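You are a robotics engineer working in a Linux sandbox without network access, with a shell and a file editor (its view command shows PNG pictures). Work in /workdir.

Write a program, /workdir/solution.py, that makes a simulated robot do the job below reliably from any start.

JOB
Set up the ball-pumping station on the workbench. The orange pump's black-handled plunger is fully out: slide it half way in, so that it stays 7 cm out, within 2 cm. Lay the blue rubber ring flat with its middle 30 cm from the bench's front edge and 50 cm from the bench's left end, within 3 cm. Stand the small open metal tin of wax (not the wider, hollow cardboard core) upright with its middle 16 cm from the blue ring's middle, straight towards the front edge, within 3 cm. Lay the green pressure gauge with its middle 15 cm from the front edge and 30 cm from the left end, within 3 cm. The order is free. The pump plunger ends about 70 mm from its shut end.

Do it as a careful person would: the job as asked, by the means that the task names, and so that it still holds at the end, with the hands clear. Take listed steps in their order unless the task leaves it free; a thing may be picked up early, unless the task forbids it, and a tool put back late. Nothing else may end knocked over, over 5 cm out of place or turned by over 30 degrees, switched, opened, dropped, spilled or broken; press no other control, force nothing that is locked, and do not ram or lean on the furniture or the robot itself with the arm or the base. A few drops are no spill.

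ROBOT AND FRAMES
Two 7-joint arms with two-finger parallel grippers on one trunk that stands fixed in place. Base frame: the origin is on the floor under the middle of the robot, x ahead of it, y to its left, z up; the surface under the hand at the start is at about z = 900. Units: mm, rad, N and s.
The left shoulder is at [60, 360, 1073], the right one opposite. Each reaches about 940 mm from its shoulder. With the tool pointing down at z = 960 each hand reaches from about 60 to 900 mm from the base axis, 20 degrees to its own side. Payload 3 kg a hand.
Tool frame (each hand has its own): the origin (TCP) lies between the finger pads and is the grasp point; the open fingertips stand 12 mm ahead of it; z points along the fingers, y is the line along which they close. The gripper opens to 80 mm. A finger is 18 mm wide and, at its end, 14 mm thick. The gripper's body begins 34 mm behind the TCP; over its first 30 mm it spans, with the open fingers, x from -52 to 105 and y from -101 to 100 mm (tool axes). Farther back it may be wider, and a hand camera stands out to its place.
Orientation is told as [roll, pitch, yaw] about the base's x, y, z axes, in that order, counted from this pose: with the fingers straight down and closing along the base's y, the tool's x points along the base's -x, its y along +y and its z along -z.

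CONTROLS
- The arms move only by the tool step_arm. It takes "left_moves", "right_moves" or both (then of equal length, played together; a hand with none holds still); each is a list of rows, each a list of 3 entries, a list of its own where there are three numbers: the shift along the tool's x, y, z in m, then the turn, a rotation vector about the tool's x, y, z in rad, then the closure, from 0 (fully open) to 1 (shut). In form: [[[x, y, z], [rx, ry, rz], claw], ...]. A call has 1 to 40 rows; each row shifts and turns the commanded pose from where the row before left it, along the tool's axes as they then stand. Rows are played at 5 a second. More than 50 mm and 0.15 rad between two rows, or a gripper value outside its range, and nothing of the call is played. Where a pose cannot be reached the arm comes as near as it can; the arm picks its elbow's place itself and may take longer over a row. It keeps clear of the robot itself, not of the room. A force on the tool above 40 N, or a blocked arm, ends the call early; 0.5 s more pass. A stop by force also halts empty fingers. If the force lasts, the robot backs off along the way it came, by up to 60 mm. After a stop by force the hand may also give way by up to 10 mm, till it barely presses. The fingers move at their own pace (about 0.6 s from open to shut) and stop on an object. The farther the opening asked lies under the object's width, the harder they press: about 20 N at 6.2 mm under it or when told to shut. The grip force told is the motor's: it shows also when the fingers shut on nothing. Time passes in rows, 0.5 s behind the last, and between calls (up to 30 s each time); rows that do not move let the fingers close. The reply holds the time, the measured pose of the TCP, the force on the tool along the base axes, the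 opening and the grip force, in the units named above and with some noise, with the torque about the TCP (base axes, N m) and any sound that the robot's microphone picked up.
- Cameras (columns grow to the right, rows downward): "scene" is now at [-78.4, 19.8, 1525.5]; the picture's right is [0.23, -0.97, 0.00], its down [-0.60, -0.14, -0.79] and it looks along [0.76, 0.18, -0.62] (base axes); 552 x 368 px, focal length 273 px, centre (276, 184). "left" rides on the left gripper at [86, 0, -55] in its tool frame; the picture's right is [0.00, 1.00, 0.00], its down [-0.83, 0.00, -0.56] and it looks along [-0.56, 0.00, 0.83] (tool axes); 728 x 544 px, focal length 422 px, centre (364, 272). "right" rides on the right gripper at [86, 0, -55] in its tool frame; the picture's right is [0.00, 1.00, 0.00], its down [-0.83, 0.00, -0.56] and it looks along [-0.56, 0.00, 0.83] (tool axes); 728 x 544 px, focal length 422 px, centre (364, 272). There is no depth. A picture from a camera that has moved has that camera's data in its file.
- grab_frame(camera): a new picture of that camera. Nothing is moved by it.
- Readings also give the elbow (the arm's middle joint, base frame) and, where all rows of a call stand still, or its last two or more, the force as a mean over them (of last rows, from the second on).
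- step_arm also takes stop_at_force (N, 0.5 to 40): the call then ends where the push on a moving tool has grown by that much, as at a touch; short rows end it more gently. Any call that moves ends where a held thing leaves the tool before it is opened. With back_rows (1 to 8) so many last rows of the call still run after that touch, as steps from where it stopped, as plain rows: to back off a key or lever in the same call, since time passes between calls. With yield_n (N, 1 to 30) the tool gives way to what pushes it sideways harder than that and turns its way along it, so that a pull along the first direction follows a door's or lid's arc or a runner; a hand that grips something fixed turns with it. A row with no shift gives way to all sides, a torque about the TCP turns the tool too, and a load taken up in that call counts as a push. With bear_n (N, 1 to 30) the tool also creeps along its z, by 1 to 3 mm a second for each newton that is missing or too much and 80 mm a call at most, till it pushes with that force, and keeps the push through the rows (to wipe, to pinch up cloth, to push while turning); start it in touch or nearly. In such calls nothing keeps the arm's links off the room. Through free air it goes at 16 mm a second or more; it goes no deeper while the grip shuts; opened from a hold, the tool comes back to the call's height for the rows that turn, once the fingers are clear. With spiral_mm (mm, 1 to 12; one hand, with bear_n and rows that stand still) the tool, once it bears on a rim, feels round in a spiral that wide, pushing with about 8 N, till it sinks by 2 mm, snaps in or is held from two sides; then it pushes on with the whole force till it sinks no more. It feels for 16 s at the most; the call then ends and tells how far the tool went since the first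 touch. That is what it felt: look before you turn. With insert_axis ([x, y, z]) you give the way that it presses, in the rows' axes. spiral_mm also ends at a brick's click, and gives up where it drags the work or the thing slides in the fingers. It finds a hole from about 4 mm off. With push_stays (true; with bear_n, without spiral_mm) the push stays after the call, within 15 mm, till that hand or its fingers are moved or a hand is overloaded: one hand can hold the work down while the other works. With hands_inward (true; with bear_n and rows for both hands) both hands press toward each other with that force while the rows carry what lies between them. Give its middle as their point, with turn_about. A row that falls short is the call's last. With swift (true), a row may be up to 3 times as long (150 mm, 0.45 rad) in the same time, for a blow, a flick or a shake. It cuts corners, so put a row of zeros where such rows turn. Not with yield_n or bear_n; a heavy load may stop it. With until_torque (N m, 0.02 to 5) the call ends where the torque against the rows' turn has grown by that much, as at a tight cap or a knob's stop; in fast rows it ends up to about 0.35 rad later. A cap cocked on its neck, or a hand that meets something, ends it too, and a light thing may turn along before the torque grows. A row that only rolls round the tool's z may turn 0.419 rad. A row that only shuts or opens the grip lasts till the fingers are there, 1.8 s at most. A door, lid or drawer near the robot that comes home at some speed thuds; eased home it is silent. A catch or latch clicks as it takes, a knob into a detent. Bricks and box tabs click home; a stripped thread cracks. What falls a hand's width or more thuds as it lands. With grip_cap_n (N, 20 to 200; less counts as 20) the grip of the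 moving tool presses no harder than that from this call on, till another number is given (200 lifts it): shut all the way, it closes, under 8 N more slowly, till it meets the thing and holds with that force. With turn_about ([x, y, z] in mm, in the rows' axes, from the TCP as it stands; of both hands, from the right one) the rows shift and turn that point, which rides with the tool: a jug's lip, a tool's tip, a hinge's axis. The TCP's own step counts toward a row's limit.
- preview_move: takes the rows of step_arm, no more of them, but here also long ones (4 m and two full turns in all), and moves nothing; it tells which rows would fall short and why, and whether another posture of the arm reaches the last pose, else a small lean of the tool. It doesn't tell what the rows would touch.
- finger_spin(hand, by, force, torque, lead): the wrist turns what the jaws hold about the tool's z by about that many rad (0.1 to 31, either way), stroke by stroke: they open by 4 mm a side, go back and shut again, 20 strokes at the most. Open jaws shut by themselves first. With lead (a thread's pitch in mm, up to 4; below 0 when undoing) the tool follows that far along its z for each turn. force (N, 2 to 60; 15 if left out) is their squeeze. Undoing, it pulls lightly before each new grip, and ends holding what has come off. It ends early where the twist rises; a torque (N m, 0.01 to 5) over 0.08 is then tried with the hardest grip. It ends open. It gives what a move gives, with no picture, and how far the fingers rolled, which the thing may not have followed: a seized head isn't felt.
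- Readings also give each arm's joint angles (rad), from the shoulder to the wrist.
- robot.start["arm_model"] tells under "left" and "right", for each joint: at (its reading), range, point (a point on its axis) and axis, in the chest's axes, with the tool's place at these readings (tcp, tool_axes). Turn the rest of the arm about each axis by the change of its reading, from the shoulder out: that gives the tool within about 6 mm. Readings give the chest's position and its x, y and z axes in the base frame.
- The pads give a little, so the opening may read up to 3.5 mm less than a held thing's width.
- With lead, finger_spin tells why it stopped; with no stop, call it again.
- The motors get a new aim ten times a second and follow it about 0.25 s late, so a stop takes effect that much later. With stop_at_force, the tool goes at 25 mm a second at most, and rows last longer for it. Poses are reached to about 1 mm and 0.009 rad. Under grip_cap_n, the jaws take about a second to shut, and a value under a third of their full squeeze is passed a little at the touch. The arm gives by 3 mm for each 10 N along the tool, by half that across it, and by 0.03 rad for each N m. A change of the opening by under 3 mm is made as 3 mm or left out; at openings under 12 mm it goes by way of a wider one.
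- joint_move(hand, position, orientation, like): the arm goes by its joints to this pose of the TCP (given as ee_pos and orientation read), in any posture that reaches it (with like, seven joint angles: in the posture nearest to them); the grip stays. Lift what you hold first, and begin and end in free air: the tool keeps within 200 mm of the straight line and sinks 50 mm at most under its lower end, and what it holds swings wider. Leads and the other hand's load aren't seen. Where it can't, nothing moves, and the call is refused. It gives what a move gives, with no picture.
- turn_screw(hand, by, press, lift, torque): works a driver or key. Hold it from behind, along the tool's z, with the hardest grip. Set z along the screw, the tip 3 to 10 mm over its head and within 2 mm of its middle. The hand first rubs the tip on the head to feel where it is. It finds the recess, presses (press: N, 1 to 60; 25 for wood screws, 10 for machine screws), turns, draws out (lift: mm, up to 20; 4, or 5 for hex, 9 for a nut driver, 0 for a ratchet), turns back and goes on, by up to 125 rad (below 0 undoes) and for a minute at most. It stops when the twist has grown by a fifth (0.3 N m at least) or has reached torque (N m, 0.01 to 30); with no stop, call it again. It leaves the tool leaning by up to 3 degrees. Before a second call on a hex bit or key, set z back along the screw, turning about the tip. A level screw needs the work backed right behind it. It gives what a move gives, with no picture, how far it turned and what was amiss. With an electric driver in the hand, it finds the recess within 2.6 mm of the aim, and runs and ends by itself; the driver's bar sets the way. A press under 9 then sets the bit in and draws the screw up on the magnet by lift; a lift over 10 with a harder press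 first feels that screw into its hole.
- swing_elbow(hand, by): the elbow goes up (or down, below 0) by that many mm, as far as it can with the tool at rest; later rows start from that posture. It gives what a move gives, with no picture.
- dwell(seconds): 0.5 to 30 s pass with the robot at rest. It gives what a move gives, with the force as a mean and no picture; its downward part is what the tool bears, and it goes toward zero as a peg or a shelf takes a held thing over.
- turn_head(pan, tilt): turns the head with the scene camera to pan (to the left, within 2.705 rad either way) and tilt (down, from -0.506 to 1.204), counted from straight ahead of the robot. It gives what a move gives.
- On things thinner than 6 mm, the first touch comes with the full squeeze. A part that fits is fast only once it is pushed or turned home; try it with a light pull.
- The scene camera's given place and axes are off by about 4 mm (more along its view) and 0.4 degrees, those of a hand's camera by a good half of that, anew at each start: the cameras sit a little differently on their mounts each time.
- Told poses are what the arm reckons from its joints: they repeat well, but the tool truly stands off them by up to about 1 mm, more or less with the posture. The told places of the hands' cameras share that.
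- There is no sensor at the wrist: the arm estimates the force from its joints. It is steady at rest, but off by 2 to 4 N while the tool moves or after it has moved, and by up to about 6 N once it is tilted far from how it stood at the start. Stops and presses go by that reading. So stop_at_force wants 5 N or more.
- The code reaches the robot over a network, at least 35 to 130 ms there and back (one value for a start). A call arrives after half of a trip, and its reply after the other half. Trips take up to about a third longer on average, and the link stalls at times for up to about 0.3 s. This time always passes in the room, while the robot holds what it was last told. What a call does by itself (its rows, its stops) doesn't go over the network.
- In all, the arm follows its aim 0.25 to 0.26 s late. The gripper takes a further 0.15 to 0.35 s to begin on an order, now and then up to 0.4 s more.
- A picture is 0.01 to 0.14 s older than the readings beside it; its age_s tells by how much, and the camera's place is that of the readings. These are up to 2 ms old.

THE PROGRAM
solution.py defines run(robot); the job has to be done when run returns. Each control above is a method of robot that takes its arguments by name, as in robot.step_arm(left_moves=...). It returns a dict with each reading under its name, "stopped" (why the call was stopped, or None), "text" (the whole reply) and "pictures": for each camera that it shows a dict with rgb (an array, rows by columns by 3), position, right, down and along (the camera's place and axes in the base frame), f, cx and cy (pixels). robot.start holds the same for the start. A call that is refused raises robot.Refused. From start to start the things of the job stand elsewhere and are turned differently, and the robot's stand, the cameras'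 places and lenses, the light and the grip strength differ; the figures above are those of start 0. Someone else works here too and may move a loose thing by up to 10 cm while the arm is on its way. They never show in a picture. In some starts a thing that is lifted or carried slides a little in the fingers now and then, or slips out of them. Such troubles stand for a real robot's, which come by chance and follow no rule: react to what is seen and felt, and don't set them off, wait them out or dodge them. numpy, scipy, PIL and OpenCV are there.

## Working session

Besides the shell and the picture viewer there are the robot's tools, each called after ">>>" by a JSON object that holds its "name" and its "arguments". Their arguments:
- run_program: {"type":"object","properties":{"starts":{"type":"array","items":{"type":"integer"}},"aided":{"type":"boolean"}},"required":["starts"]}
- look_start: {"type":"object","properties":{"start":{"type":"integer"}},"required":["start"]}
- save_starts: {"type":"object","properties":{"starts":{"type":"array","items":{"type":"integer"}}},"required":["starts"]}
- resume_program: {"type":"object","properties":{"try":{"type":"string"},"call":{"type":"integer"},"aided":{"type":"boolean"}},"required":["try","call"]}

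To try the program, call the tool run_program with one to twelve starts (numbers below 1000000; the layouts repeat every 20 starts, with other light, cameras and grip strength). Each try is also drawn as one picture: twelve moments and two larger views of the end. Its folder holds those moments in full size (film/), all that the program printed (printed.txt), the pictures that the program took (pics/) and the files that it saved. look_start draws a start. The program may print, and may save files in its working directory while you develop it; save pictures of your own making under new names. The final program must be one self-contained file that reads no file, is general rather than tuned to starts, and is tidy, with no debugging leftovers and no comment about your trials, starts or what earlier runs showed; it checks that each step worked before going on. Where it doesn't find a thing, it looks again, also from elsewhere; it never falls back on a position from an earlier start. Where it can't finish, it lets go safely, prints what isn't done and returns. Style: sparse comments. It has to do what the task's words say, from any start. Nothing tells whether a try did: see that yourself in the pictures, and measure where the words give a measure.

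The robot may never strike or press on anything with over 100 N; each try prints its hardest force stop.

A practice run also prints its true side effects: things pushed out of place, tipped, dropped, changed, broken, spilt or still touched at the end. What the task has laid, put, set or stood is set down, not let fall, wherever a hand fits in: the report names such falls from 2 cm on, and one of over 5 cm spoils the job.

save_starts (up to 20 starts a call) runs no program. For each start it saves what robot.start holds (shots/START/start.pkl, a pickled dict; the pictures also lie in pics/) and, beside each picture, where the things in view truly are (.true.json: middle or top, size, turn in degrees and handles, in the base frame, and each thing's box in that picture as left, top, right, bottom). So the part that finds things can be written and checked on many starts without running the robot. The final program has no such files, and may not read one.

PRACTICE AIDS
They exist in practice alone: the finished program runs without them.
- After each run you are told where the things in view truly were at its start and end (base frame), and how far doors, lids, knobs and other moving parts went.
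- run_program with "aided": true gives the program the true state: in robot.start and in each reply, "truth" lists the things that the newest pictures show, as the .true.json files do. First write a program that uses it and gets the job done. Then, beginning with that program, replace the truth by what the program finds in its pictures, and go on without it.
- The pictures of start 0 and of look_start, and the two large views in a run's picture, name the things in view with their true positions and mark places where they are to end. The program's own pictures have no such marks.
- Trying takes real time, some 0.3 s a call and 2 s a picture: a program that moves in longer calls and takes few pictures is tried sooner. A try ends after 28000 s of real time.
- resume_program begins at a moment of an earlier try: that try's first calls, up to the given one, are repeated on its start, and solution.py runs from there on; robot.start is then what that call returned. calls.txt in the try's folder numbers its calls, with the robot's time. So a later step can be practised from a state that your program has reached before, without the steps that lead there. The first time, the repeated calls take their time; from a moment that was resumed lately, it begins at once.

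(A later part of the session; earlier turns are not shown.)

View /workdir/runs/017_start1017/film.png

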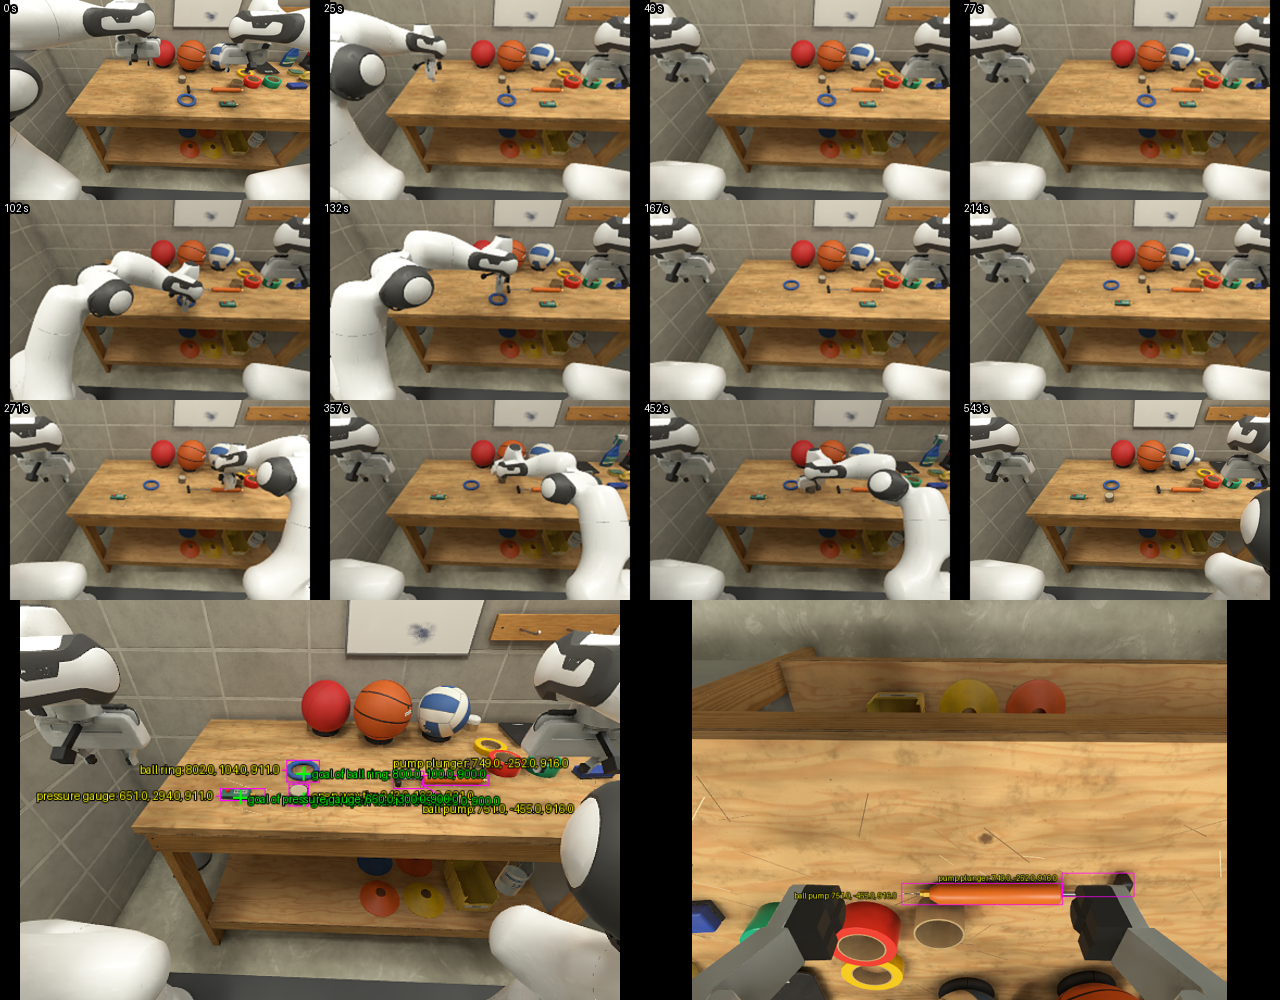

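View /workdir/runs/017_start1019/film.png

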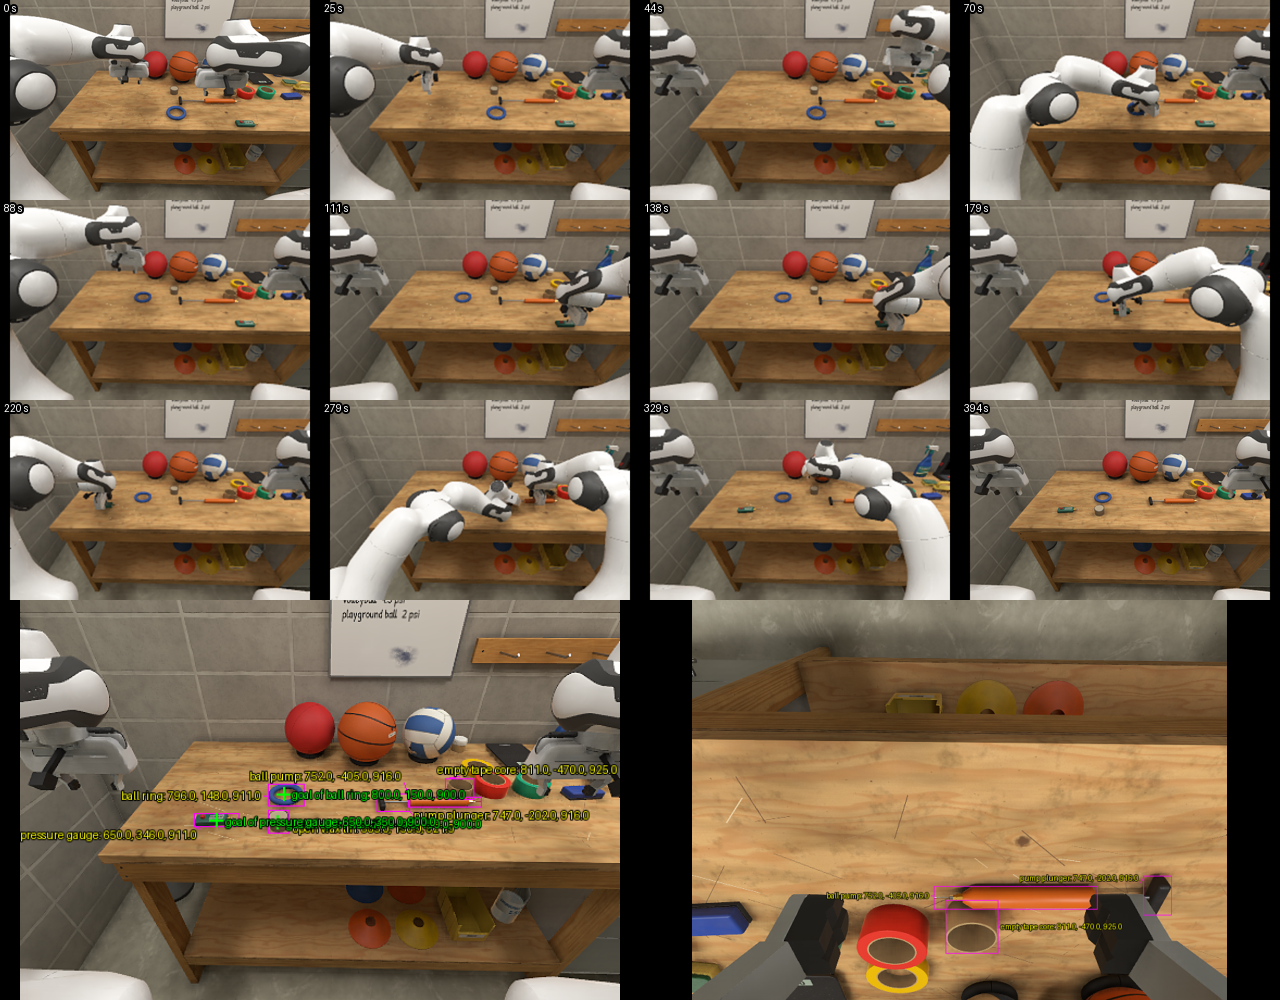

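```bash
cd /workdir && sed -n 1,520p solution.py
```

```text
"""Sets up the ball-pumping station. Lengths are in mm and angles in rad, in the base frame.

A hand pose is (x, y, z, yaw, pitch, roll); with no roll, the fingers close along a level line.
"""
from contextlib import contextmanager
from copy import copy
from dataclasses import dataclass, replace
from functools import cache
from itertools import combinations, islice, product

import cv2
import numpy as np
from scipy.optimize import least_squares
from scipy.spatial.distance import cdist
from scipy.spatial.transform import Rotation

BENCH_Z = 900.0
RING_GOAL = (300.0, 500.0)  # from the front edge, from the left end
GAUGE_GOAL = (150.0, 300.0)
TIN_FROM_RING = 160.0
PLUNGER_GOAL = 70.0
PLACE_TOLERANCE = 30.0
PLUNGER_TOLERANCE = 20.0

RING_RADIUS = 52.0
TIN_RADIUS = 30.0
TIN_TOP = 41.0
GAUGE_BODY = 15.0  # the needle draws the gauge's middle this far off its body's
PUMP_SHUT = 129.0  # barrel's middle to handle's middle, with the plunger shut
PUMP_STROKE = 140.0


# ---------------------------------------------------------------- geometry

def wrap(angle):
    return (angle + np.pi) % (2 * np.pi) - np.pi


def heading(angle):
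    return np.array([np.cos(angle), np.sin(angle)])


def bearing(vector):
    return np.arctan2(vector[1], vector[0])


def distance(a, b):
    return float(np.linalg.norm(np.subtract(a, b)))


def about_z(angle):
    c, s = heading(angle)
    return np.array([[c, -s, 0], [s, c, 0], [0, 0, 1]])


def span(low, high, step):
    return np.linspace(low, high, int(np.ceil(abs(high - low) / step)) + 1)


def grid(*axes):
    return np.array(list(product(*axes)), float)


def hoop(radius, heights, thickness):
    return np.array([[*radius * heading(a), z, thickness]
                     for a in span(0, 2 * np.pi, 8 / radius) for z in heights])


# Things are unions of spheres (x, y, z, radius): the body, and thin parts of another colour.
BODIES = {
    "ring": hoop(RING_RADIUS, [11], 11),
    "gauge": grid(GAUGE_BODY + span(-43, 43, 6), span(-14, 14, 7), [7, 15], [7]),
    "tin": hoop(22, [10, 22, 34], 10),
    "barrel": np.vstack([
        [-98, 0, 16.5, 7],
        grid(span(-82, 88, 6), [0], [16.5], [16.5]),
        [[100, *11.5 * heading(a) + [0, 16.5], 5] for a in span(0, 6, 0.5)],
    ]),
    "handle": grid([-6, 0, 6], span(-32, 32, 5), [10.5, 16.5, 22.5], [5]),
}
THIN_PARTS = {
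    "gauge": grid(GAUGE_BODY + span(-92, -50, 6), [0], [11], [5]),
    "barrel": grid(span(-142, -105, 6), [0], [16.5], [5]),
    "handle": grid(span(-164, -12, 6), [0], [16.5], [4]),
}


@dataclass
class Thing:
    kind: str
    xy: np.ndarray
    angle: float = 0.0
    lift: float = 0.0

    def spheres(self, body_only=False):
        own = BODIES[self.kind]
        if self.kind in THIN_PARTS and not body_only:
            own = np.vstack([own, THIN_PARTS[self.kind]])
        centres = own[:, :3] @ about_z(self.angle).T + [*self.xy, BENCH_Z + self.lift]
        return np.column_stack([centres, own[:, 3]])

    def along(self, offset):
        return self.xy + offset * heading(self.angle)

    def either_way(self):
        """The thing as it is and end for end, with its body in the same place."""
        xy = self.along(2 * GAUGE_BODY if self.kind == "gauge" else 0)
        return self, replace(self, xy=xy, angle=self.angle + np.pi)


@dataclass
class Bench:
    corner: np.ndarray  # front left
    angle: float  # of the way from the front edge to the back

    def point(self, from_front, from_left):
        return self.corner + about_z(self.angle)[:2, :2] @ [from_front, -from_left]

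    def margin(self, xy):
        return np.min((xy - self.corner) @ about_z(self.angle)[:2, :2] * [1, -1], axis=-1)


def plunger_out(barrel, handle):
    return float((handle.xy - barrel.xy) @ heading(barrel.angle)) - PUMP_SHUT


def finger_points(opening, side, grow=0.0):
    """Points on one finger in the tool frame; it thickens from its tip to the palm."""
    return np.array([[x, side * (opening / 2 + y), z]
                     for z in span(-40, 12 + grow, 7)
                     for y in (-grow, grow + np.interp(z, [-34, -4, 12], [27, 16, 14]))
                     for x in (-9 - grow, 0, 9 + grow)])


# ---------------------------------------------------------------- vision

WOOD_RGB = np.array([210.0, 160.0, 100.0])
CAMERA_AT = np.array([86.0, 0.0, -55.0])
CAMERA_AXES = np.array([[0, 1, 0], [-0.826, 0, -0.563], [-0.563, 0, 0.826]])
MOUNT_PLAY = np.array([2.5, 2.5, 3.5, 0.004, 0.004, 0.004])


def disc(radius):
    return cv2.getStructuringElement(cv2.MORPH_ELLIPSE, (2 * radius + 1,) * 2)


class View:
    """A hand camera's picture, with its colours balanced on the bench's wood."""

    def __init__(self, picture, opening):
        self.origin = np.asarray(picture["position"], float)
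        self.axes = np.array([picture[key] for key in ("right", "down", "along")], float)
        self.focal = picture["f"]
        self.centre = np.array([picture["cx"], picture["cy"]]) - 0.5
        rgb = cv2.GaussianBlur(np.asarray(picture["rgb"], np.float32), (0, 0), 0.8)

        free = np.zeros(rgb.shape[:2], np.uint8)
        free[1:-1, 1:-1] = 1
        for side in (-1, 1):
            finger = self._pixels((finger_points(opening, side, 3) - CAMERA_AT) @ CAMERA_AXES.T)
            cv2.fillConvexPoly(free, cv2.convexHull(finger.astype(np.int32)), 0)
        self.free = free > 0
        self.inner = cv2.erode(free, disc(3)) > 0

        hue, sat, val = cv2.split(cv2.cvtColor(rgb, cv2.COLOR_RGB2HSV))
        wood = self.free & (hue > 24) & (hue < 50) & (sat > 0.28) & (val > 60)
        if wood.mean() > 0.03:
            lit = wood & (val >= np.median(val[wood]))
            rgb = rgb * (WOOD_RGB / np.median(rgb[lit], axis=0)).astype(np.float32)
        self.rgb = rgb
        hue, sat, val = cv2.split(cv2.cvtColor(rgb, cv2.COLOR_RGB2HSV))
        self.masks = {
            "wood": (hue > 20) & (hue < 46) & (sat > 0.36) & (val > 50),
            "ring": (hue > 200) & (hue < 250) & (sat > 0.25),
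            "gauge": (hue > 95) & (hue < 195) & (sat > 0.2),
            "button": ((hue < 14) | (hue > 340)) & (sat > 0.3),
            "barrel": (hue > 10) & (hue < 27) & (sat > 0.62 + 0.02 * np.maximum(hue - 20, 0)),
            "handle": val * (1 + 3 * sat) < 130,
            "tin": sat < 0.4,
        }
        self.masks["handle"] &= ~((self.masks["ring"] | self.masks["gauge"]) & (sat > 0.35))

    def corrected(self, mount_error):
        """The same picture, with the camera shifted and turned in its own axes."""
        view = copy(self)
        view.origin = self.origin + mount_error[:3] @ self.axes
        view.axes = Rotation.from_rotvec(mount_error[3:]).as_matrix().T @ self.axes
        return view

    def _pixels(self, local):
        return self.centre + self.focal * local[..., :2] / np.maximum(local[..., 2:], 1)

    def project(self, points):
        return self._pixels((points - self.origin) @ self.axes.T)

    def rays(self, pixels):
        rays = np.column_stack([pixels - self.centre, np.full(len(pixels), self.focal)]) @ self.axes
        return rays / np.linalg.norm(rays, axis=1, keepdims=True)

    def on_plane(self, pixels, height):
        rays = self.rays(pixels)
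        reach = (BENCH_Z + height - self.origin[2]) / np.minimum(rays[:, 2:], -0.05)
        return self.origin[:2] + reach * rays[:, :2]

    def sample(self, mask, points):
        column, row = np.round(self.project(points)).astype(int).T
        return (mask & self.free)[row.clip(0, mask.shape[0] - 1), column.clip(0, mask.shape[1] - 1)]

    def blobs(self, colour):
        """Yields each patch of a colour, with the pixels of its outline that nothing cuts off."""
        mask = (self.masks[colour] & self.free).astype(np.uint8)
        mask = cv2.morphologyEx(mask, cv2.MORPH_CLOSE, disc(1))
        mask = cv2.morphologyEx(mask, cv2.MORPH_OPEN, disc(4 if colour == "handle" else 1))
        count, labels, stats, _ = cv2.connectedComponentsWithStats(mask)
        for label in range(1, count):
            if stats[label, cv2.CC_STAT_AREA] < 200:
                continue
            patch = (labels == label).astype(np.uint8)
            if colour not in ("ring", "wood"):
                cv2.fillConvexPoly(patch, cv2.convexHull(cv2.findNonZero(patch)), 1)
            contours, _ = cv2.findContours(patch, cv2.RETR_LIST, cv2.CHAIN_APPROX_NONE)
            outline = np.vstack(contours)[:, 0]
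            outline = outline[self.inner[outline[:, 1], outline[:, 0]]]
            if len(outline) >= 50:
                yield patch > 0, outline


def grain_marks(view):
    shade = np.log(8 + view.rgb[..., 1])
    grain = (128 + 700 * (shade - cv2.GaussianBlur(shade, (0, 0), 10))).clip(0, 255)
    wood = cv2.erode(np.uint8(view.masks["wood"] & view.free), disc(10))
    sift = cv2.SIFT_create(2500, contrastThreshold=0.02)
    marks, looks = sift.detectAndCompute(np.uint8(grain), wood)
    return view, cv2.KeyPoint_convert(marks), looks


def find_mount_error(views):
    """The camera's shift and turn with which the wood's grain lies alike in all these views."""
    pairs = []
    marked = [marks for marks in map(grain_marks, views) if len(marks[1]) > 20]
    for (a, in_a, looks_a), (b, in_b, looks_b) in combinations(marked, 2):
        matches = cv2.BFMatcher(crossCheck=True).match(looks_a, looks_b)
        in_a, in_b = in_a[[m.queryIdx for m in matches]], in_b[[m.trainIdx for m in matches]]
        near = np.linalg.norm(a.on_plane(in_a, 0) - b.on_plane(in_b, 0), axis=1) < 25
        if near.sum() >= 20:
            pairs.append((a, in_a[near], b, in_b[near]))

    def misfit(error):
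        gaps = [a.corrected(error).on_plane(in_a, 0) - b.corrected(error).on_plane(in_b, 0)
                for a, in_a, b, in_b in pairs]
        return np.concatenate([*map(np.ravel, gaps), error / MOUNT_PLAY])

    return least_squares(misfit, np.zeros(6), loss="soft_l1", x_scale=MOUNT_PLAY).x


def fit_outline(view, guess, outline):
    """Moves the thing until the outline's rays graze it; also gives the share that do."""
    rays = view.rays(outline[::1 + len(outline) // 150])

    def gaps(state):
        spheres = replace(guess, xy=state[:2], angle=state[2]).spheres(body_only=True)
        offsets = spheres[:, :3] - view.origin
        squared = (offsets ** 2).sum(axis=1) - (rays @ offsets.T) ** 2
        return (np.sqrt(np.maximum(squared, 0)) - spheres[:, 3]).min(axis=1)

    def slopes(state):
        return np.column_stack([(gaps(state + step) - gaps(state - step)) / (2 * step.sum())
                                for step in np.diag([1, 1, 0.02])])

    state = min(([*guess.along(offset), guess.angle] for offset in span(-60, 60, 4)),
                key=lambda state: np.abs(gaps(state)).sum())
    for loss in ("soft_l1", "cauchy"):
        state = least_squares(gaps, state, slopes, loss=loss, f_scale=2.0,
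                              x_scale=[1, 1, 0.02], max_nfev=25).x
    return replace(guess, xy=state[:2], angle=state[2]), np.mean(np.abs(gaps(state)) < 3.5)


def find_by_outline(view, kind):
    """All ways in which this kind can lie to match a patch of its colour, the best first."""
    found = []
    least_grazing = 0.85 if kind == "barrel" else 0.6
    length = np.ptp(BODIES[kind][:, :2], axis=0).max() + 2 * BODIES[kind][0, 3]
    for patch, outline in view.blobs(kind):
        flat = view.on_plane(outline, BODIES[kind][:, 2].mean())
        middle, sides, degrees = cv2.minAreaRect(flat.astype(np.float32))
        if not 0.5 * length < max(sides) < 1.6 * length:
            continue
        across = (sides[0] < sides[1]) != (kind == "handle")
        guess = Thing(kind, np.array(middle), np.radians(degrees) + across * np.pi / 2)
        thing, grazing = fit_outline(view, guess, outline)
        centres = thing.spheres(body_only=True)[:, :3]
        in_sight = view.sample(view.free, centres).mean()
        covered = view.sample(patch, centres).mean()
        if grazing > least_grazing and in_sight > 0.5 and covered > 0.85 * in_sight:
            found.append((grazing * covered, thing))
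    found.sort(key=lambda pair: -pair[0])
    return [option for _, thing in found for option in thing.either_way()]


def find_ring(view):
    return [Thing("ring", ring.xy) for ring in find_by_outline(view, "ring")[:1]]


def find_gauge(view):
    """The red button tells the gauge from other green things, and its two ends apart."""
    square = grid(span(-5, 5, 2), span(-5, 5, 2), [0])
    for gauge in find_by_outline(view, "gauge"):
        button = square + [*gauge.along(GAUGE_BODY + 25), BENCH_Z + 26]
        if view.sample(view.masks["button"], button).mean() > 0.3:
            return [gauge]
    return []


def find_handle(view, barrel):
    for handle in find_by_outline(view, "handle"):
        aside = (handle.xy - barrel.xy) @ heading(barrel.angle + np.pi / 2)
        square = abs(np.sin(handle.angle - barrel.angle)) < 0.35
        if square and abs(aside) < 20 and -15 < plunger_out(barrel, handle) < PUMP_STROKE + 25:
            return handle
    return None


def find_pump(view):
    for barrel in find_by_outline(view, "barrel"):
        handle = find_handle(view, barrel)
        if handle:
            axis = bearing(handle.xy - barrel.xy)
            return [replace(barrel, angle=axis), replace(handle, angle=axis)]
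    return []


def find_tin(view):
    """Looks, in the plane of the tin's top, for a round rim that is filled with pale, even wax."""
    steps = np.arange(-600.0, 600.0)
    xs, ys = view.origin[0] + steps, view.origin[1] + steps
    plane = np.stack(np.broadcast_arrays(xs[:, None], ys, BENCH_Z + TIN_TOP), axis=-1)
    pixels = view.project(plane).clip(-9, 9999).astype(np.float32)
    top = np.log(8 + cv2.remap(view.rgb, pixels, None, cv2.INTER_LINEAR))
    seen = cv2.remap(view.inner.astype(np.uint8), pixels, None, cv2.INTER_NEAREST)

    shade = cv2.GaussianBlur(top[..., 0], (0, 0), 0.8)
    slope = np.gradient(shade, axis=0) + 1j * np.gradient(shade, axis=1)
    edges = seen * slope ** 2 / (np.abs(slope) ** 2 + 0.03 ** 2)
    half = 48
    offsets = np.add.outer(np.arange(-half, half + 1), 1j * np.arange(-half, half + 1))
    radii = np.abs(offsets)
    rim = np.exp(-((radii - TIN_RADIUS) / 2.5) ** 2)
    pattern = rim / rim.sum() * np.exp(2j * np.angle(offsets))
    roundness = sum(cv2.filter2D(np.float32(part(edges)), -1, np.float32(part(pattern)))
                    for part in (np.real, np.imag))[half:-half, half:-half].copy()

    for _ in range(5):
        _, score, _, (column, row) = cv2.minMaxLoc(roundness)
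        if score < 0.42:
            break
        cv2.circle(roundness, (column, row), 15, 0, cv2.FILLED)
        window = np.s_[row:row + 2 * half + 1, column:column + 2 * half + 1]
        paleness = top[window][..., 2] - top[window][..., 0]
        wax = paleness[(radii < TIN_RADIUS - 7) & (seen[window] > 0)]
        around = paleness[(radii > TIN_RADIUS + 6) & (seen[window] > 0)]
        if len(wax) < 1000 or top[row + half, column + half, 0] < np.log(70):
            continue
        if 0.15 < np.median(wax) - np.percentile(around, 35) < 0.6 and wax.std() < 0.08:
            return [Thing("tin", np.array([xs[row + half], ys[column + half]]))]
    return []


FINDERS = {"ring": find_ring, "gauge": find_gauge, "tin": find_tin, "barrel": find_pump}


def find_again(view, thing):
    """The thing as this view shows it, if it still lies about where it did."""
    finder = {"ring": find_ring, "tin": find_tin}.get(thing.kind)
    for seen in finder(view) if finder else find_by_outline(view, thing.kind):
        if distance(seen.xy, thing.xy) < 12 and abs(wrap(seen.angle - thing.angle)) < 0.2:
            return seen
    return None


def share_in_place(view, thing):
    """Of what this view should show of a thing's top, the share that has the thing's colour."""
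    centres = thing.spheres(body_only=True)[:, :3]
    top = centres[centres[:, 2] >= np.percentile(centres[:, 2], 70)]
    covered = max((view.sample(patch, top).sum() for patch, _ in view.blobs(thing.kind)), default=0)
    return covered / max(view.sample(view.free, top).sum(), 1)


def find_bench(view):
    """Fits a square corner to the outline of the wood; None unless both edges are in sight."""
    patches = list(view.blobs("wood"))
    if not patches:
        return None
    patch, outline = max(patches, key=lambda blob: blob[0].sum())
    points = view.on_plane(outline, 0)
    wood = view.on_plane(np.argwhere(patch)[::50, ::-1], 0)
    inside = np.median(wood, axis=0)

    def edge(outward):
        offsets = (points - inside) @ heading(outward)
        counts, bins = np.histogram(offsets, np.arange(20, 900, 1.5))
        peak = bins[np.convolve(counts, [1, 1, 1], "same").argmax()] + 0.75
        return points[np.abs(offsets - peak) < 2.5]

    front, left = max(((edge(a + np.pi), edge(a + np.pi / 2)) for a in span(-0.6, 0.6, 0.005)),
                      key=lambda edges: len(edges[0]) + len(edges[1]))
    if min(len(front), len(left)) < 100:
        return None
    spread = np.vstack([front - front.mean(axis=0), (left - left.mean(axis=0)) @ [[0, 1], [-1, 0]]])
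    angle = -np.arctan(np.polyfit(spread[:, 1], spread[:, 0], 1)[0])
    back, leftward = heading(angle), heading(angle + np.pi / 2)
    bench = Bench(np.mean(front @ back) * back + np.mean(left @ leftward) * leftward, angle)
    return bench if np.mean(bench.margin(wood) < -8) < 0.02 else None


# ---------------------------------------------------------------- arms

OPEN = 80.0
HOVER = 120.0
ARM_LENGTH = 706.0  # shoulder to wrist, a little short of straight
WRIST_BEHIND, WRIST_ASIDE = 207.0, 88.0
FINGERS_DOWN = np.diag([-1, 1, -1])


class Setback(Exception):
    """A step did not work, and is worth another attempt."""


class DeadEnd(Exception):
    """A part of the job cannot go on as things stand."""


def hand_pose(xy, z, yaw, pitch=0.0, roll=0.0):
    return np.array([*xy, z, yaw, pitch, roll], float)


def tool_axes(pose):
    yaw, pitch, roll = pose[3:]
    return Rotation.from_euler("ZXY", [yaw, roll, -pitch]).as_matrix() @ FINGERS_DOWN


def shifted(pose, xy=(0, 0), z=0.0):
    return pose + hand_pose(xy, z, 0)


def between(start, end, step, turn=0.12):
    count = max(distance(start[:3], end[:3]) / step, distance(start[3:], end[3:]) / turn, 1)
    return np.linspace(start, end, int(np.ceil(count)) + 1)[1:]


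class Arm:
    def __init__(self, robot, name, readings):
        self.robot, self.name, self.readings = robot, name, readings
        self.side = 1 if name == "left" else -1
        self.shoulder = np.add(readings["chest position"], readings["arm_model"][name]["point"][0])
        self.rest = hand_pose(self.shoulder[:2] + [380, 130 * self.side], BENCH_Z + 280, 0)
        self.opening = OPEN
        self.mount_error = np.zeros(6)

    @property
    def width(self):
        return self.readings[self.name + "_width"]

    @property
    def axes(self):
        turn = Rotation.from_euler("xyz", self.readings[self.name + "_orientation"])
        return turn.as_matrix() @ FINGERS_DOWN

    @property
    def pose(self):
        yaw, roll, pitch = Rotation.from_matrix(self.axes @ FINGERS_DOWN).as_euler("ZXY")
        *xy, z = self.readings[self.name + "_ee_pos"]
        return self.pose_at(xy, z, yaw, -pitch, roll)

    def outward(self, xy):
        return bearing(np.subtract(xy[:2], self.shoulder[:2]))

    def easiest_yaw(self, xy):
        """The yaw that puts the last joint in the middle of its range."""
        return self.outward(xy) - self.side * np.pi / 4

    def pose_at(self, xy, z, yaw, pitch, roll=0.0):
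        middle = self.easiest_yaw(xy)
        return hand_pose(xy, z, middle + wrap(yaw - middle), pitch, roll)

    def stretch(self, pose):
        along = tool_axes(pose)[:, 2]
        reach = pose[:3] - WRIST_BEHIND * along - self.shoulder
        return np.hypot(reach @ along, distance(reach, reach @ along * along) - WRIST_ASIDE)

    def reaches(self, *poses):
        return all(abs(pose[3] - self.easiest_yaw(pose)) < 2.55
                   and abs(pose[4] * np.sin(pose[3] - self.outward(pose))) < 0.26
                   and 300 < self.stretch(pose) < ARM_LENGTH for pose in poses)

    def strain(self, pose):
        return (max(self.stretch(pose) - 650, 0) / 40 + 2 * abs(pose[4])
                + 0.05 * abs(pose[3] - self.outward(pose)))

    def drawn_back(self, pose, radius=600.0):
        radius = min(radius, distance(pose[:2], self.shoulder[:2]))
        xy = self.shoulder[:2] + radius * heading(self.outward(pose))
        return hand_pose(xy, max(pose[2], BENCH_Z + 220), *pose[3:])

    def view_of(self, xy, turn=0.0):
        """A pose that shows this spot above the fingers, as steeply as the arm can."""
        yaw = self.outward(xy) + turn
        stands = [(30, -0.3), (70, -0.2)] + [(back, -0.1) for back in range(120, 1200, 40)]
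        for back, pitch in stands:
            pitch = max(pitch, np.arctan2(back + 86, 340) - 0.65)
            pose = hand_pose(xy - back * heading(self.outward(xy)), BENCH_Z + 290, yaw, pitch)
            if self.stretch(pose) < 660:
                break
        return pose

    def look(self):
        picture = self.robot.grab_frame(camera=self.name)["pictures"][self.name]
        return View(picture, self.width).corrected(self.mount_error)

    def _play(self, steps, **options):
        """Plays (shift, turn) rows and lets the arm settle; False if they were stopped."""
```

```bash
cd /workdir && sed -n 521,1030p solution.py
```

```text
        steps = steps + 2 * [([0, 0, 0], [0, 0, 0])]
        rows = [[list(map(float, shift)), list(map(float, turn)), 1 - self.opening / OPEN]
                for shift, turn in steps]
        for first in range(0, len(rows), 40):
            reply = self.robot.step_arm(**{self.name + "_moves": rows[first:first + 40]}, **options)
            self.readings.update(reply)
            if reply["stopped"]:
                return False
        return True

    def try_move(self, *poses, step=35.0, **options):
        last, axes, steps = self.pose, self.axes, []
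        for end in poses:
            for pose in between(last, end, step):
                turn = Rotation.from_matrix(axes.T @ tool_axes(pose)).as_rotvec()
                steps.append(((pose - last)[:3] @ axes / 1000, turn))
                last, axes = pose, tool_axes(pose)
        return self._play(steps, **options) and distance(self.pose[:3], last[:3]) < 12

    def move(self, *poses, **options):
        if not self.try_move(*poses, **options):
            raise Setback(self.readings["stopped"] or f"the {self.name} hand fell short")

    def lower(self, pose):
        """Goes down until something resists twice; gives the height that is left."""
        for _ in range(2):
            self.try_move(pose, step=4.0, stop_at_force=7)
            if self.pose[2] - pose[2] < 2.5:
                break
        return self.pose[2] - pose[2]

    def descend(self, pose):
        if self.lower(pose) > 4:
            raise Setback(f"the {self.name} hand met something on its way down")

    def rise(self):
        pose = self.pose
        if pose[2] < BENCH_Z + HOVER:
            self.move(shifted(pose, z=BENCH_Z + HOVER + 10 - pose[2]), step=25.0)

    def travel(self, pose):
        """Goes above the loose things; long ways and wide turns are made near the robot."""
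        self.rise()
        start = self.pose
        if abs(pose[3] - start[3]) > 0.4 or distance(pose[:2], start[:2]) > 130:
            self.move(self.drawn_back(start), self.drawn_back(pose), pose)
        elif distance(pose[:3], start[:3]) > 5 or distance(pose[3:], start[3:]) > 0.03:
            self.move(pose)

    def grip(self, opening):
        self.opening = opening
        self._play(3 * [([0, 0, 0], [0, 0, 0])])
        return self.width


# ---------------------------------------------------------------- planning

ALL_ROUND = np.arange(24) * np.pi / 12
PITCHES = (0.0, -0.25, -0.45, -0.6, -0.72, -0.82)
ROLLS = (0.0, 0.12, -0.12, 0.24, -0.24)
CARRY_HEIGHTS = (38.0, 46.0, 65.0)
RUN_UP = 18.0
LEEWAYS = ((11, 12, 0), (9, 6, 0.5), (6, 3, 1), (4, 1, 2.5))  # inside the fingers, outside, cost
HOLDS = {  # along the thing, aside of its middle, width there, fingertips over the bench, cost
    "ring": [(0, -RING_RADIUS, 22, 3, 0), (0, RING_RADIUS, 22, 3, 0)],
    "tin": [(0, 0, 62, 12, 0)],
    "gauge": [(GAUGE_BODY - 2, 0, 42, 7, 0), (GAUGE_BODY - 63, 0, 11, 3, 2.2)],
    "barrel": [(along, 0, 33, 5, 0) for along in (30, 50, 5, -20)],
}
PALM = np.vstack([
    grid(span(-52, 32, 12), span(-101, 101, 12), [-34]),
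    grid([-52, 32], span(-101, 101, 20), [-60, -85, -110]),
    grid(span(40, 105, 13), [-22, 0, 22], [-38, -85]),
    hoop(55, [-140, -200, -260], 0)[::4, :3],
])


@dataclass
class Grasp:
    arm: Arm
    thing: Thing
    pose: np.ndarray
    width: float
    cost: float
    play: float = 11.0  # between each open finger and the thing

    @property
    def opening(self):
        return min(OPEN, self.width + 2 * self.play)


def lowest_z(pitch, gap):
    """The height of the hand at which the fingertips clear the bench by this gap."""
    return BENCH_Z + gap + 12 * np.cos(pitch) + 9 * abs(np.sin(pitch))


@cache
def hand_points(opening):
    return np.vstack([PALM, finger_points(opening, 1), finger_points(opening, -1)])


def hand_spheres(pose, opening):
    return np.pad(hand_points(opening) @ tool_axes(pose).T + pose[:3], ((0, 0), (0, 1)))


def clearance(spheres, obstacles):
    gaps = cdist(spheres[:, :3], obstacles[:, :3]) - spheres[:, 3:] - obstacles[:, 3]
    return gaps.min(initial=np.inf)


def held_at(grasp, pose):
    """Where the grasped thing is when the hand has gone to this pose."""
    thing, turn = grasp.thing, pose[3] - grasp.pose[3]
    xy = pose[:2] + about_z(turn)[:2, :2] @ (thing.xy - grasp.pose[:2])
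    return Thing(thing.kind, xy, thing.angle + turn, pose[2] - grasp.pose[2])


def following(pose, before, after):
    """The pose that stands to after as this one stands to before."""
    turn = wrap(after.angle - before.angle)
    xy = after.xy + about_z(turn)[:2, :2] @ (pose[:2] - before.xy)
    return hand_pose(xy, pose[2], pose[3] + turn, *pose[4:])


def grasps(arm, thing, rolls):
    lengthwise = (thing.angle, thing.angle + np.pi)
    yaws = arm.outward(thing.xy) + ALL_ROUND if thing.kind in ("ring", "tin") else lengthwise
    for hold, yaw, pitch, roll in product(HOLDS[thing.kind], yaws, PITCHES, rolls):
        along, aside, width, gap, cost = hold
        tips = thing.along(along) + aside * heading(yaw + np.pi / 2)
        z = lowest_z(pitch, max(gap, 1 + (width / 2 + 23) * abs(roll)))
        pose = arm.pose_at(tips, z, yaw, pitch, roll)
        pose = shifted(pose, -8 * tool_axes(pose)[:2, 2])
        if arm.reaches(pose, shifted(pose, z=HOVER)):
            yield Grasp(arm, thing, pose, width, cost + 40 * abs(roll))


def touching_handle(arm, handle, yaw, pitch):
    """The pose in which the shut fingertips touch the middle of the handle's outer face."""
    pose = arm.pose_at(handle.along(11), lowest_z(pitch, 6), yaw, pitch)
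    tips = grid([-8, 8], [-13, 13], [11]) @ tool_axes(pose)[:2].T
    lead = tips @ heading(handle.angle)
    return shifted(pose, -tips[lead < lead.min() + 2].mean(axis=0))


@dataclass
class Planner:
    arms: list
    bench: Bench
    obstacles: np.ndarray
    failed: list  # poses of grips that did not work
    rolls: tuple = (0.0,)

    def can_descend(self, pose, opening, gap):
        return all(clearance(hand_spheres(shifted(pose, z=z), opening), self.obstacles) > gap
                   for z in (0, 15, 30, 60, 90, HOVER))

    def clear_grasps(self, arm, thing):
        for grasp in grasps(arm, thing, self.rolls):
            failures = sum(distance(grasp.pose[:2], pose[:2]) < 12
                           and abs(grasp.pose[3] - pose[3]) < 0.4 for pose in self.failed)
            for play, gap, cost in LEEWAYS:
                option = replace(grasp, play=play, cost=grasp.cost + cost + 1.5 * failures)
                if self.can_descend(option.pose, option.opening, gap):
                    yield option
                    break

    def route(self, grasp, place):
        """A low, short way with one bend, that leaves bare bench under the load where it can."""
        pick = grasp.pose

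        def way(bend, step):
            return [*between(pick, bend, step), *between(bend, place, step)]

        def crowding(pose):
            load = held_at(grasp, pose)
            room = clearance(load.spheres()[::3], self.obstacles)
            return max(45 - room, 85 - self.bench.margin(load.xy), 0) ** 2 / 400

        def cost(bend):
            length = distance(pick[:2], bend[:2]) + distance(bend[:2], place[:2])
            return length * (1 + np.mean([crowding(pose) for pose in way(bend, 25)]))

        def free(pose):
            moving = np.vstack([hand_spheres(pose, grasp.width), held_at(grasp, pose).spheres()])
            return grasp.arm.reaches(pose) and clearance(moving, self.obstacles) > 7

        detours = span(-160, 160, 40)
        bends = [shifted((pick + place) / 2, xy) for xy in grid(detours, detours)]
        bends = [bend for bend in bends if self.bench.margin(held_at(grasp, bend).xy) > 60]
        for bend, height in product(sorted(bends, key=cost)[:25], CARRY_HEIGHTS):
            if all(free(shifted(pose, z=height)) for pose in way(bend, 15)):
                return [shifted(bend, z=height), shifted(place, z=height), place]
        return None

    def carry(self, thing, goal):
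        """A grasp and the hand's poses from there to the goal, or None."""
        options = []
        turns = span(-np.pi / 2, np.pi / 2, 0.2)
        for arm in self.arms:
            for grasp, turn in product(self.clear_grasps(arm, thing), turns):
                place = following(grasp.pose, thing, Thing(thing.kind, goal, thing.angle + turn))
                if not arm.reaches(place, shifted(place, z=HOVER)):
                    continue
                effort = grasp.cost + arm.strain(grasp.pose) + arm.strain(place) + 0.2 * abs(turn)
                options += [(effort + cost, grasp, place, gap) for _, gap, cost in LEEWAYS]
        options.sort(key=lambda option: option[0])
        clear = ((grasp, place) for _, grasp, place, gap in options
                 if clearance(held_at(grasp, place).spheres(), self.obstacles) > gap
                 and self.can_descend(place, grasp.opening, gap))
        for grasp, place in islice(clear, 16):
            route = self.route(grasp, place)
            if route:
                return grasp, route
        return None

    def relay(self, thing, goal):
        """A carry to a free spot between the arms, from which a second one reaches the goal."""
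        spots = sorted(grid(span(400, 800, 25), span(-150, 150, 50)),
                       key=lambda xy: max(distance(xy, arm.shoulder[:2]) for arm in self.arms))
        free = (xy for xy in spots if self.bench.margin(xy) > 85 and distance(xy, thing.xy) > 40
                and clearance(replace(thing, xy=xy).spheres(), self.obstacles) > 30)
        for xy in islice(free, 8):
            plan = self.carry(thing, xy)
            if plan and self.carry(held_at(plan[0], plan[1][-1]), goal):
                return plan
        return None

    def move(self, thing, goal):
        """The next carry towards the goal; the hand rolls only for what it cannot get otherwise."""
        for planner in (self, replace(self, rolls=ROLLS)):
            plan = planner.carry(thing, goal) or planner.relay(thing, goal)
            if plan:
                return plan
        raise DeadEnd(f"no way was found to move the {thing.kind}")

    def touch(self, arm, handle, stroke, gap):
        """The easiest pose at the handle from which this arm can make the stroke, or None."""
        axis = heading(handle.angle)
        options = []
        for yaw, pitch in product(handle.angle + ALL_ROUND, PITCHES[:-1]):
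            touch = touching_handle(arm, handle, yaw, pitch)
            start, end = shifted(touch, RUN_UP * axis), shifted(touch, -(stroke + 8) * axis)
            if not arm.reaches(shifted(start, z=HOVER), start, end, shifted(end, z=HOVER)):
                continue
            if all(self.can_descend(pose, 0.0, gap) for pose in np.linspace(start, end, 5)):
                options.append((arm.strain(end) + 0.2 * abs(np.sin(yaw - handle.angle)), touch))
        return min(options, key=lambda option: option[0])[1] if options else None

    def push(self, holder, pusher, barrel, handle):
        """Gives the grasp on the barrel, the pusher's pose at the handle, and how far the pump
        must first be drawn along its axis for the pusher to reach the end of its stroke."""
        axis = heading(barrel.angle)
        stroke = plunger_out(barrel, handle) - PLUNGER_GOAL
        holds = sorted(self.clear_grasps(holder, barrel), key=lambda grasp: (
            grasp.cost + abs(grasp.pose[4]) + (np.cos(grasp.pose[3] - barrel.angle) < 0)))
        for gap, draw in product((8, 1), range(0, 241, 20)):
            drawn = replace(handle, xy=handle.along(draw))
            if draw and clearance(drawn.spheres(), self.obstacles) < gap:
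                continue
            touch = self.touch(pusher, drawn, stroke, gap)
            for grasp in holds:
                if touch is not None and holder.reaches(shifted(grasp.pose, draw * axis)):
                    return grasp, touch, draw
        raise DeadEnd("the hands cannot both get at the pump")


# ---------------------------------------------------------------- the job

ATTEMPTS = 8
ROUNDS = 3
SEARCH_SPOTS = [(250, 900), (330, 700), (150, 1150), (200, 450), (380, 1000), (100, 700),
                (380, 450), (150, 200), (330, 1300)]


class Station:
    def __init__(self, robot):
        readings = dict(robot.start)
        self.arms = [Arm(robot, name, readings) for name in ("left", "right")]
        self.setbacks = (Setback, robot.Refused)
        self.bench = None
        self.things = {}
        self.failed_grips = []

    def nearest_arm(self, xy):
        return min(self.arms, key=lambda arm: distance(xy, arm.shoulder[:2]))

    def other(self, arm):
        return self.arms[arm is self.arms[0]]

    def send(self, arm, pose):
        """Takes one hand to a pose, with the other out of its way."""
        self.other(arm).travel(self.other(arm).rest)
        arm.travel(pose)

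    def planner(self, *moving):
        others = [thing.spheres() for kind, thing in self.things.items() if kind not in moving]
        obstacles = np.vstack([np.empty((0, 4)), *others])
        return Planner(self.arms, self.bench, obstacles, self.failed_grips)

    def calibrate(self, arm):
        spot = arm.shoulder[:2] + [600, -50 * arm.side]
        views = []
        for height, yaw, pitch in [(290, 0.0, -0.3), (230, 0.7, -0.15), (170, 1.4, 0.0)]:
            self.send(arm, hand_pose(spot, BENCH_Z + height, -arm.side * yaw, pitch))
            views.append(arm.look())
        arm.mount_error = find_mount_error(views)

    def measure_bench(self):
        """Sights the front left corner from over the top, where the shelf below is hidden."""
        arm = self.arms[0]
        for x, y, yaw in [(650, 430, 0.2), (620, 600, 0.5), (650, 250, 0.2), (700, 430, 1.2),
                          (520, 430, 1.8), (560, 720, 1.5), (620, 100, 1.5)]:
            self.send(arm, hand_pose((x, y), BENCH_Z + 300, yaw, -0.3 if yaw < 1 else 0))
            view = arm.look()
            bench = find_bench(view)
            if bench and bench.margin(view.origin[:2]) > 15:
                self.bench = bench
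                return
        raise Setback("the bench's front left corner was not found")

    def observe(self, arm):
        """Notes the things that this hand's camera shows, and gives their kinds."""
        view = arm.look()
        seen = {thing.kind: thing for finder in FINDERS.values() for thing in finder(view)
                if self.bench.margin(thing.xy) > -5}
        self.things.update(seen)
        return seen

    def search(self, kinds, spots):
        """Looks at each spot, then at each from another side; gives the kinds not seen."""
        missing = set(kinds)
        for turn, spot in product((0.0, 0.5), spots):
            arm = self.nearest_arm(spot)
            self.send(arm, arm.view_of(spot, -arm.side * turn))
            missing -= self.observe(arm).keys()
            if not missing:
                break
        return missing

    def survey(self):
        self.search(FINDERS, [self.bench.point(*spot) for spot in SEARCH_SPOTS])

    def locate(self, kind):
        spots = [self.bench.point(*spot) for spot in SEARCH_SPOTS]
        if kind in self.things:
            last = self.things[kind].along(80 if kind == "barrel" else 0)
            spots = [last] + sorted(spots, key=lambda spot: distance(spot, last))
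        if self.search([kind], spots):
            raise DeadEnd(f"the {kind} was not found")
        return self.things[kind]

    def goal(self, kind):
        if kind == "tin":
            ring = self.locate("ring")
            if distance(ring.xy, self.goal("ring")) > PLACE_TOLERANCE:
                ring = Thing("ring", self.goal("ring"))
            return ring.xy - TIN_FROM_RING * heading(self.bench.angle)
        return self.bench.point(*(RING_GOAL if kind == "ring" else GAUGE_GOAL))

    def take(self, grasp):
        """Grips a thing, watching it on the way down; gives the pose of the grip."""
        arm, kind = grasp.arm, grasp.thing.kind
        self.send(arm, shifted(grasp.pose, z=HOVER))
        seen = find_again(arm.look(), grasp.thing)
        if not seen:
            raise Setback(f"the {kind} is not where it was")
        self.things[kind] = seen
        pose = following(grasp.pose, grasp.thing, seen)
        arm.opening = grasp.opening
        arm.descend(shifted(pose, z=36))
        if share_in_place(arm.look(), seen) < 0.5:
            raise Setback(f"the {kind} is no longer under the hand")
        arm.descend(pose)
        arm.grip(0.0)
        self.check_grip(grasp)
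        return pose

    def check_grip(self, grasp):
        if not -9 < grasp.arm.width - grasp.width < 6:
            raise Setback(f"the {grasp.thing.kind} is not in the grip")

    def let_go(self, grasp):
        """Sets down whatever the hand holds and gets clear of it."""
        arm = grasp.arm
        if arm.opening == 0:
            height = arm.pose[2] - grasp.pose[2]
            if height > 2.5 and arm.grip(0.0) > 1:
                arm.lower(shifted(arm.pose, z=-height))
            arm.grip(min(OPEN, arm.width + 2 * grasp.play))
        arm.rise()
        arm.grip(OPEN)

    @contextmanager
    def holding(self, grasp):
        pose = None
        try:
            pose = self.take(grasp)
            yield pose
        finally:
            if pose is None:
                self.failed_grips.append(grasp.pose)
            self.let_go(grasp)

    def carry(self, grasp, route):
        arm, (bend, above, place) = grasp.arm, route
        with self.holding(grasp) as pick:
            lifted = shifted(pick, z=bend[2] - pick[2])
            for pose in (lifted, bend, above):
                arm.move(pose, step=18.0)
                self.check_grip(grasp)
            landed = held_at(grasp, place)
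            if arm.lower(place) > 15 and arm.grip(0.0) > 5 and not find_again(arm.look(), landed):
                arm.move(above, bend, lifted, step=18.0)
                raise Setback(f"the {landed.kind} met something before it reached the bench")
            self.things[landed.kind] = landed

    def place(self, kind):
        """One step towards a thing's goal; True once it is seen there."""
        goal = self.goal(kind)
        thing = self.locate(kind)
        if distance(thing.xy, goal) < PLACE_TOLERANCE / 2.5:
            return True
        self.carry(*self.planner(kind).move(thing, goal))
        return False

    def set_plunger(self):
        """One hand holds the barrel, the other pushes the handle; True once no push is needed."""
        barrel = self.locate("barrel")
        handle = self.things["handle"]
        if plunger_out(barrel, handle) < PLUNGER_GOAL + PLUNGER_TOLERANCE / 2:
            return True
        holder = self.arms[int(handle.xy[1] > barrel.xy[1])]
        pusher = self.other(holder)
        grasp, touch, draw = self.planner("barrel", "handle").push(holder, pusher, barrel, handle)
        with self.holding(grasp) as hold:
            barrel = self.things["barrel"]
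            try:
                if draw:
                    holder.move(shifted(hold, draw * heading(barrel.angle)), stop_at_force=12)
                self.push_handle(pusher, touch, replace(barrel, xy=barrel.along(draw)))
            finally:
                pusher.travel(pusher.rest)
                pusher.grip(OPEN)
                if draw:
                    holder.move(hold, stop_at_force=12)
        return False

    def push_handle(self, arm, touch, barrel):
        axis = heading(barrel.angle)
        arm.travel(shifted(touch, RUN_UP * axis, HOVER))
        handle = find_handle(arm.look(), barrel)
        if not handle:
            raise Setback("the pump's handle is not in line with the held barrel")
        stroke = plunger_out(barrel, handle) - PLUNGER_GOAL
        touch = touching_handle(arm, replace(handle, angle=barrel.angle), *touch[3:5])
        start = shifted(touch, RUN_UP * axis)
        arm.grip(0.0)
        arm.descend(start)
        pushed = arm.try_move(shifted(touch, -stroke * axis), step=4.0)
        arm.move(shifted(arm.pose, RUN_UP * axis), step=8.0)
        if not pushed:
            raise Setback("the plunger did not go in as far as it should")

    def work_on(self, part):
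        for _ in range(ATTEMPTS):
            try:
                done = self.set_plunger() if part == "plunger" else self.place(part)
                if done:
                    return
            except self.setbacks as setback:
                print(f"{part}: {setback}; looking again")
            except DeadEnd as dead_end:
                print(f"{part}: {dead_end}")
                return

    def error(self, part):
        """How far a part of the job is off, in a fresh picture, as a share of its tolerance."""
        try:
            if part == "plunger":
                out = plunger_out(self.locate("barrel"), self.things["handle"])
                return abs(out - PLUNGER_GOAL) / PLUNGER_TOLERANCE
            return distance(self.goal(part), self.locate(part).xy) / PLACE_TOLERANCE
        except (DeadEnd, *self.setbacks):
            return np.inf


def run(robot):
    station = Station(robot)
    errors = dict.fromkeys(("ring", "gauge", "plunger", "tin"), np.inf)
    try:
        for arm in reversed(station.arms):
            station.calibrate(arm)
        station.measure_bench()
        station.survey()
        for _ in range(ROUNDS):
            for part in [part for part, error in errors.items() if error > 0.6]:
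                station.work_on(part)
            errors = {part: station.error(part) for part in errors}
            if max(errors.values()) <= 0.6:
                break
        for arm in station.arms:
            arm.travel(arm.rest)
    except (DeadEnd, *station.setbacks) as setback:
        print(f"Stopped: {setback}")
    undone = [part for part, error in errors.items() if error > 1]
    print("Not done: " + ", ".join(undone) if undone else "The station is set up.")
```

```bash
cd /workdir && for d in runs/016_* runs/017_*; do echo "$d slips=$(grep -c 'left the tool' $d/printed.txt) other=$(grep -v 'left the tool' $d/printed.txt | tr '\n' '|')"; done; cat runs/016_*/printed.txt runs/017_*/printed.txt | grep -c 'left the tool'
python3 - <<'E'
import numpy as np
R={1010:(285,67.3,(798,99),(639,99),(650,294)),1011:(285,69.7,(803,104),(644,103),(651,294)),1012:(285,70,(797,99),(639,101),(649,294)),
1013:(335,68,(800,153),(639,155),(651,345)),1014:(335,69.6,(799,152),(642,151),(652,345)),1015:(335,69.3,(799,151),(641,151),(651,345)),
1016:(285,70,(797,101),(638,100),(651,293)),1017:(285,69.2,(802,104),(643,103),(651,294)),1018:(285,69.9,(797,100),(640,100),(651,294)),1019:(335,69.5,(796,148),(635,150),(650,346))}
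for s,(Y,p,r,t,g) in R.items():
    L=Y+315; n=np.linalg.norm
    print(s,p,round(n(np.subtract(r,(800,L-500))),1),round(n(np.subtract(t,(r[0]-160,r[1]))),1),round(n(np.subtract(g,(650,L-300))),1))
E
grep -nE 'open\(|truth|DBG|pickle|imwrite' solution.py
```

```text
runs/016_start1000 slips=0 other=The station is set up.|
runs/016_start1001 slips=1 other=The station is set up.|
runs/016_start1002 slips=0 other=The station is set up.|
runs/016_start1003 slips=0 other=The station is set up.|
runs/016_start1004 slips=0 other=The station is set up.|
runs/016_start1005 slips=2 other=The station is set up.|
runs/016_start1006 slips=2 other=The station is set up.|
runs/016_start1007 slips=0 other=The station is set up.|
runs/016_start1008 slips=0 other=The station is set up.|
runs/016_start1009 slips=2 other=gauge: the gauge is no longer under the hand; looking again|The station is set up.|
runs/017_start1010 slips=3 other=The station is set up.|
runs/017_start1011 slips=0 other=The station is set up.|
runs/017_start1012 slips=0 other=The station is set up.|
runs/017_start1013 slips=0 other=The station is set up.|
runs/017_start1014 slips=0 other=The station is set up.|
runs/017_start1015 slips=0 other=gauge: the gauge is no longer under the hand; looking again|The station is set up.|
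runs/017_start1016 slips=0 other=The station is set up.|
runs/017_start1017 slips=5 other=The station is set up.|
runs/017_start1018 slips=2 other=gauge: the gauge is no longer under the hand; looking again|The station is set up.|
runs/017_start1019 slips=2 other=The station is set up.|
19
1010 67.3 2.2 1.0 6.0
1011 69.7 5.0 1.4 6.1
1012 70 3.2 2.8 6.1
1013 68 3.0 2.2 5.1
1014 69.6 2.2 3.2 5.4
1015 69.3 1.4 2.0 5.1
1016 70 3.2 1.4 7.1
1017 69.2 4.5 1.4 6.1
1018 69.9 3.0 3.0 6.1
1019 69.5 4.5 2.2 4.0
```

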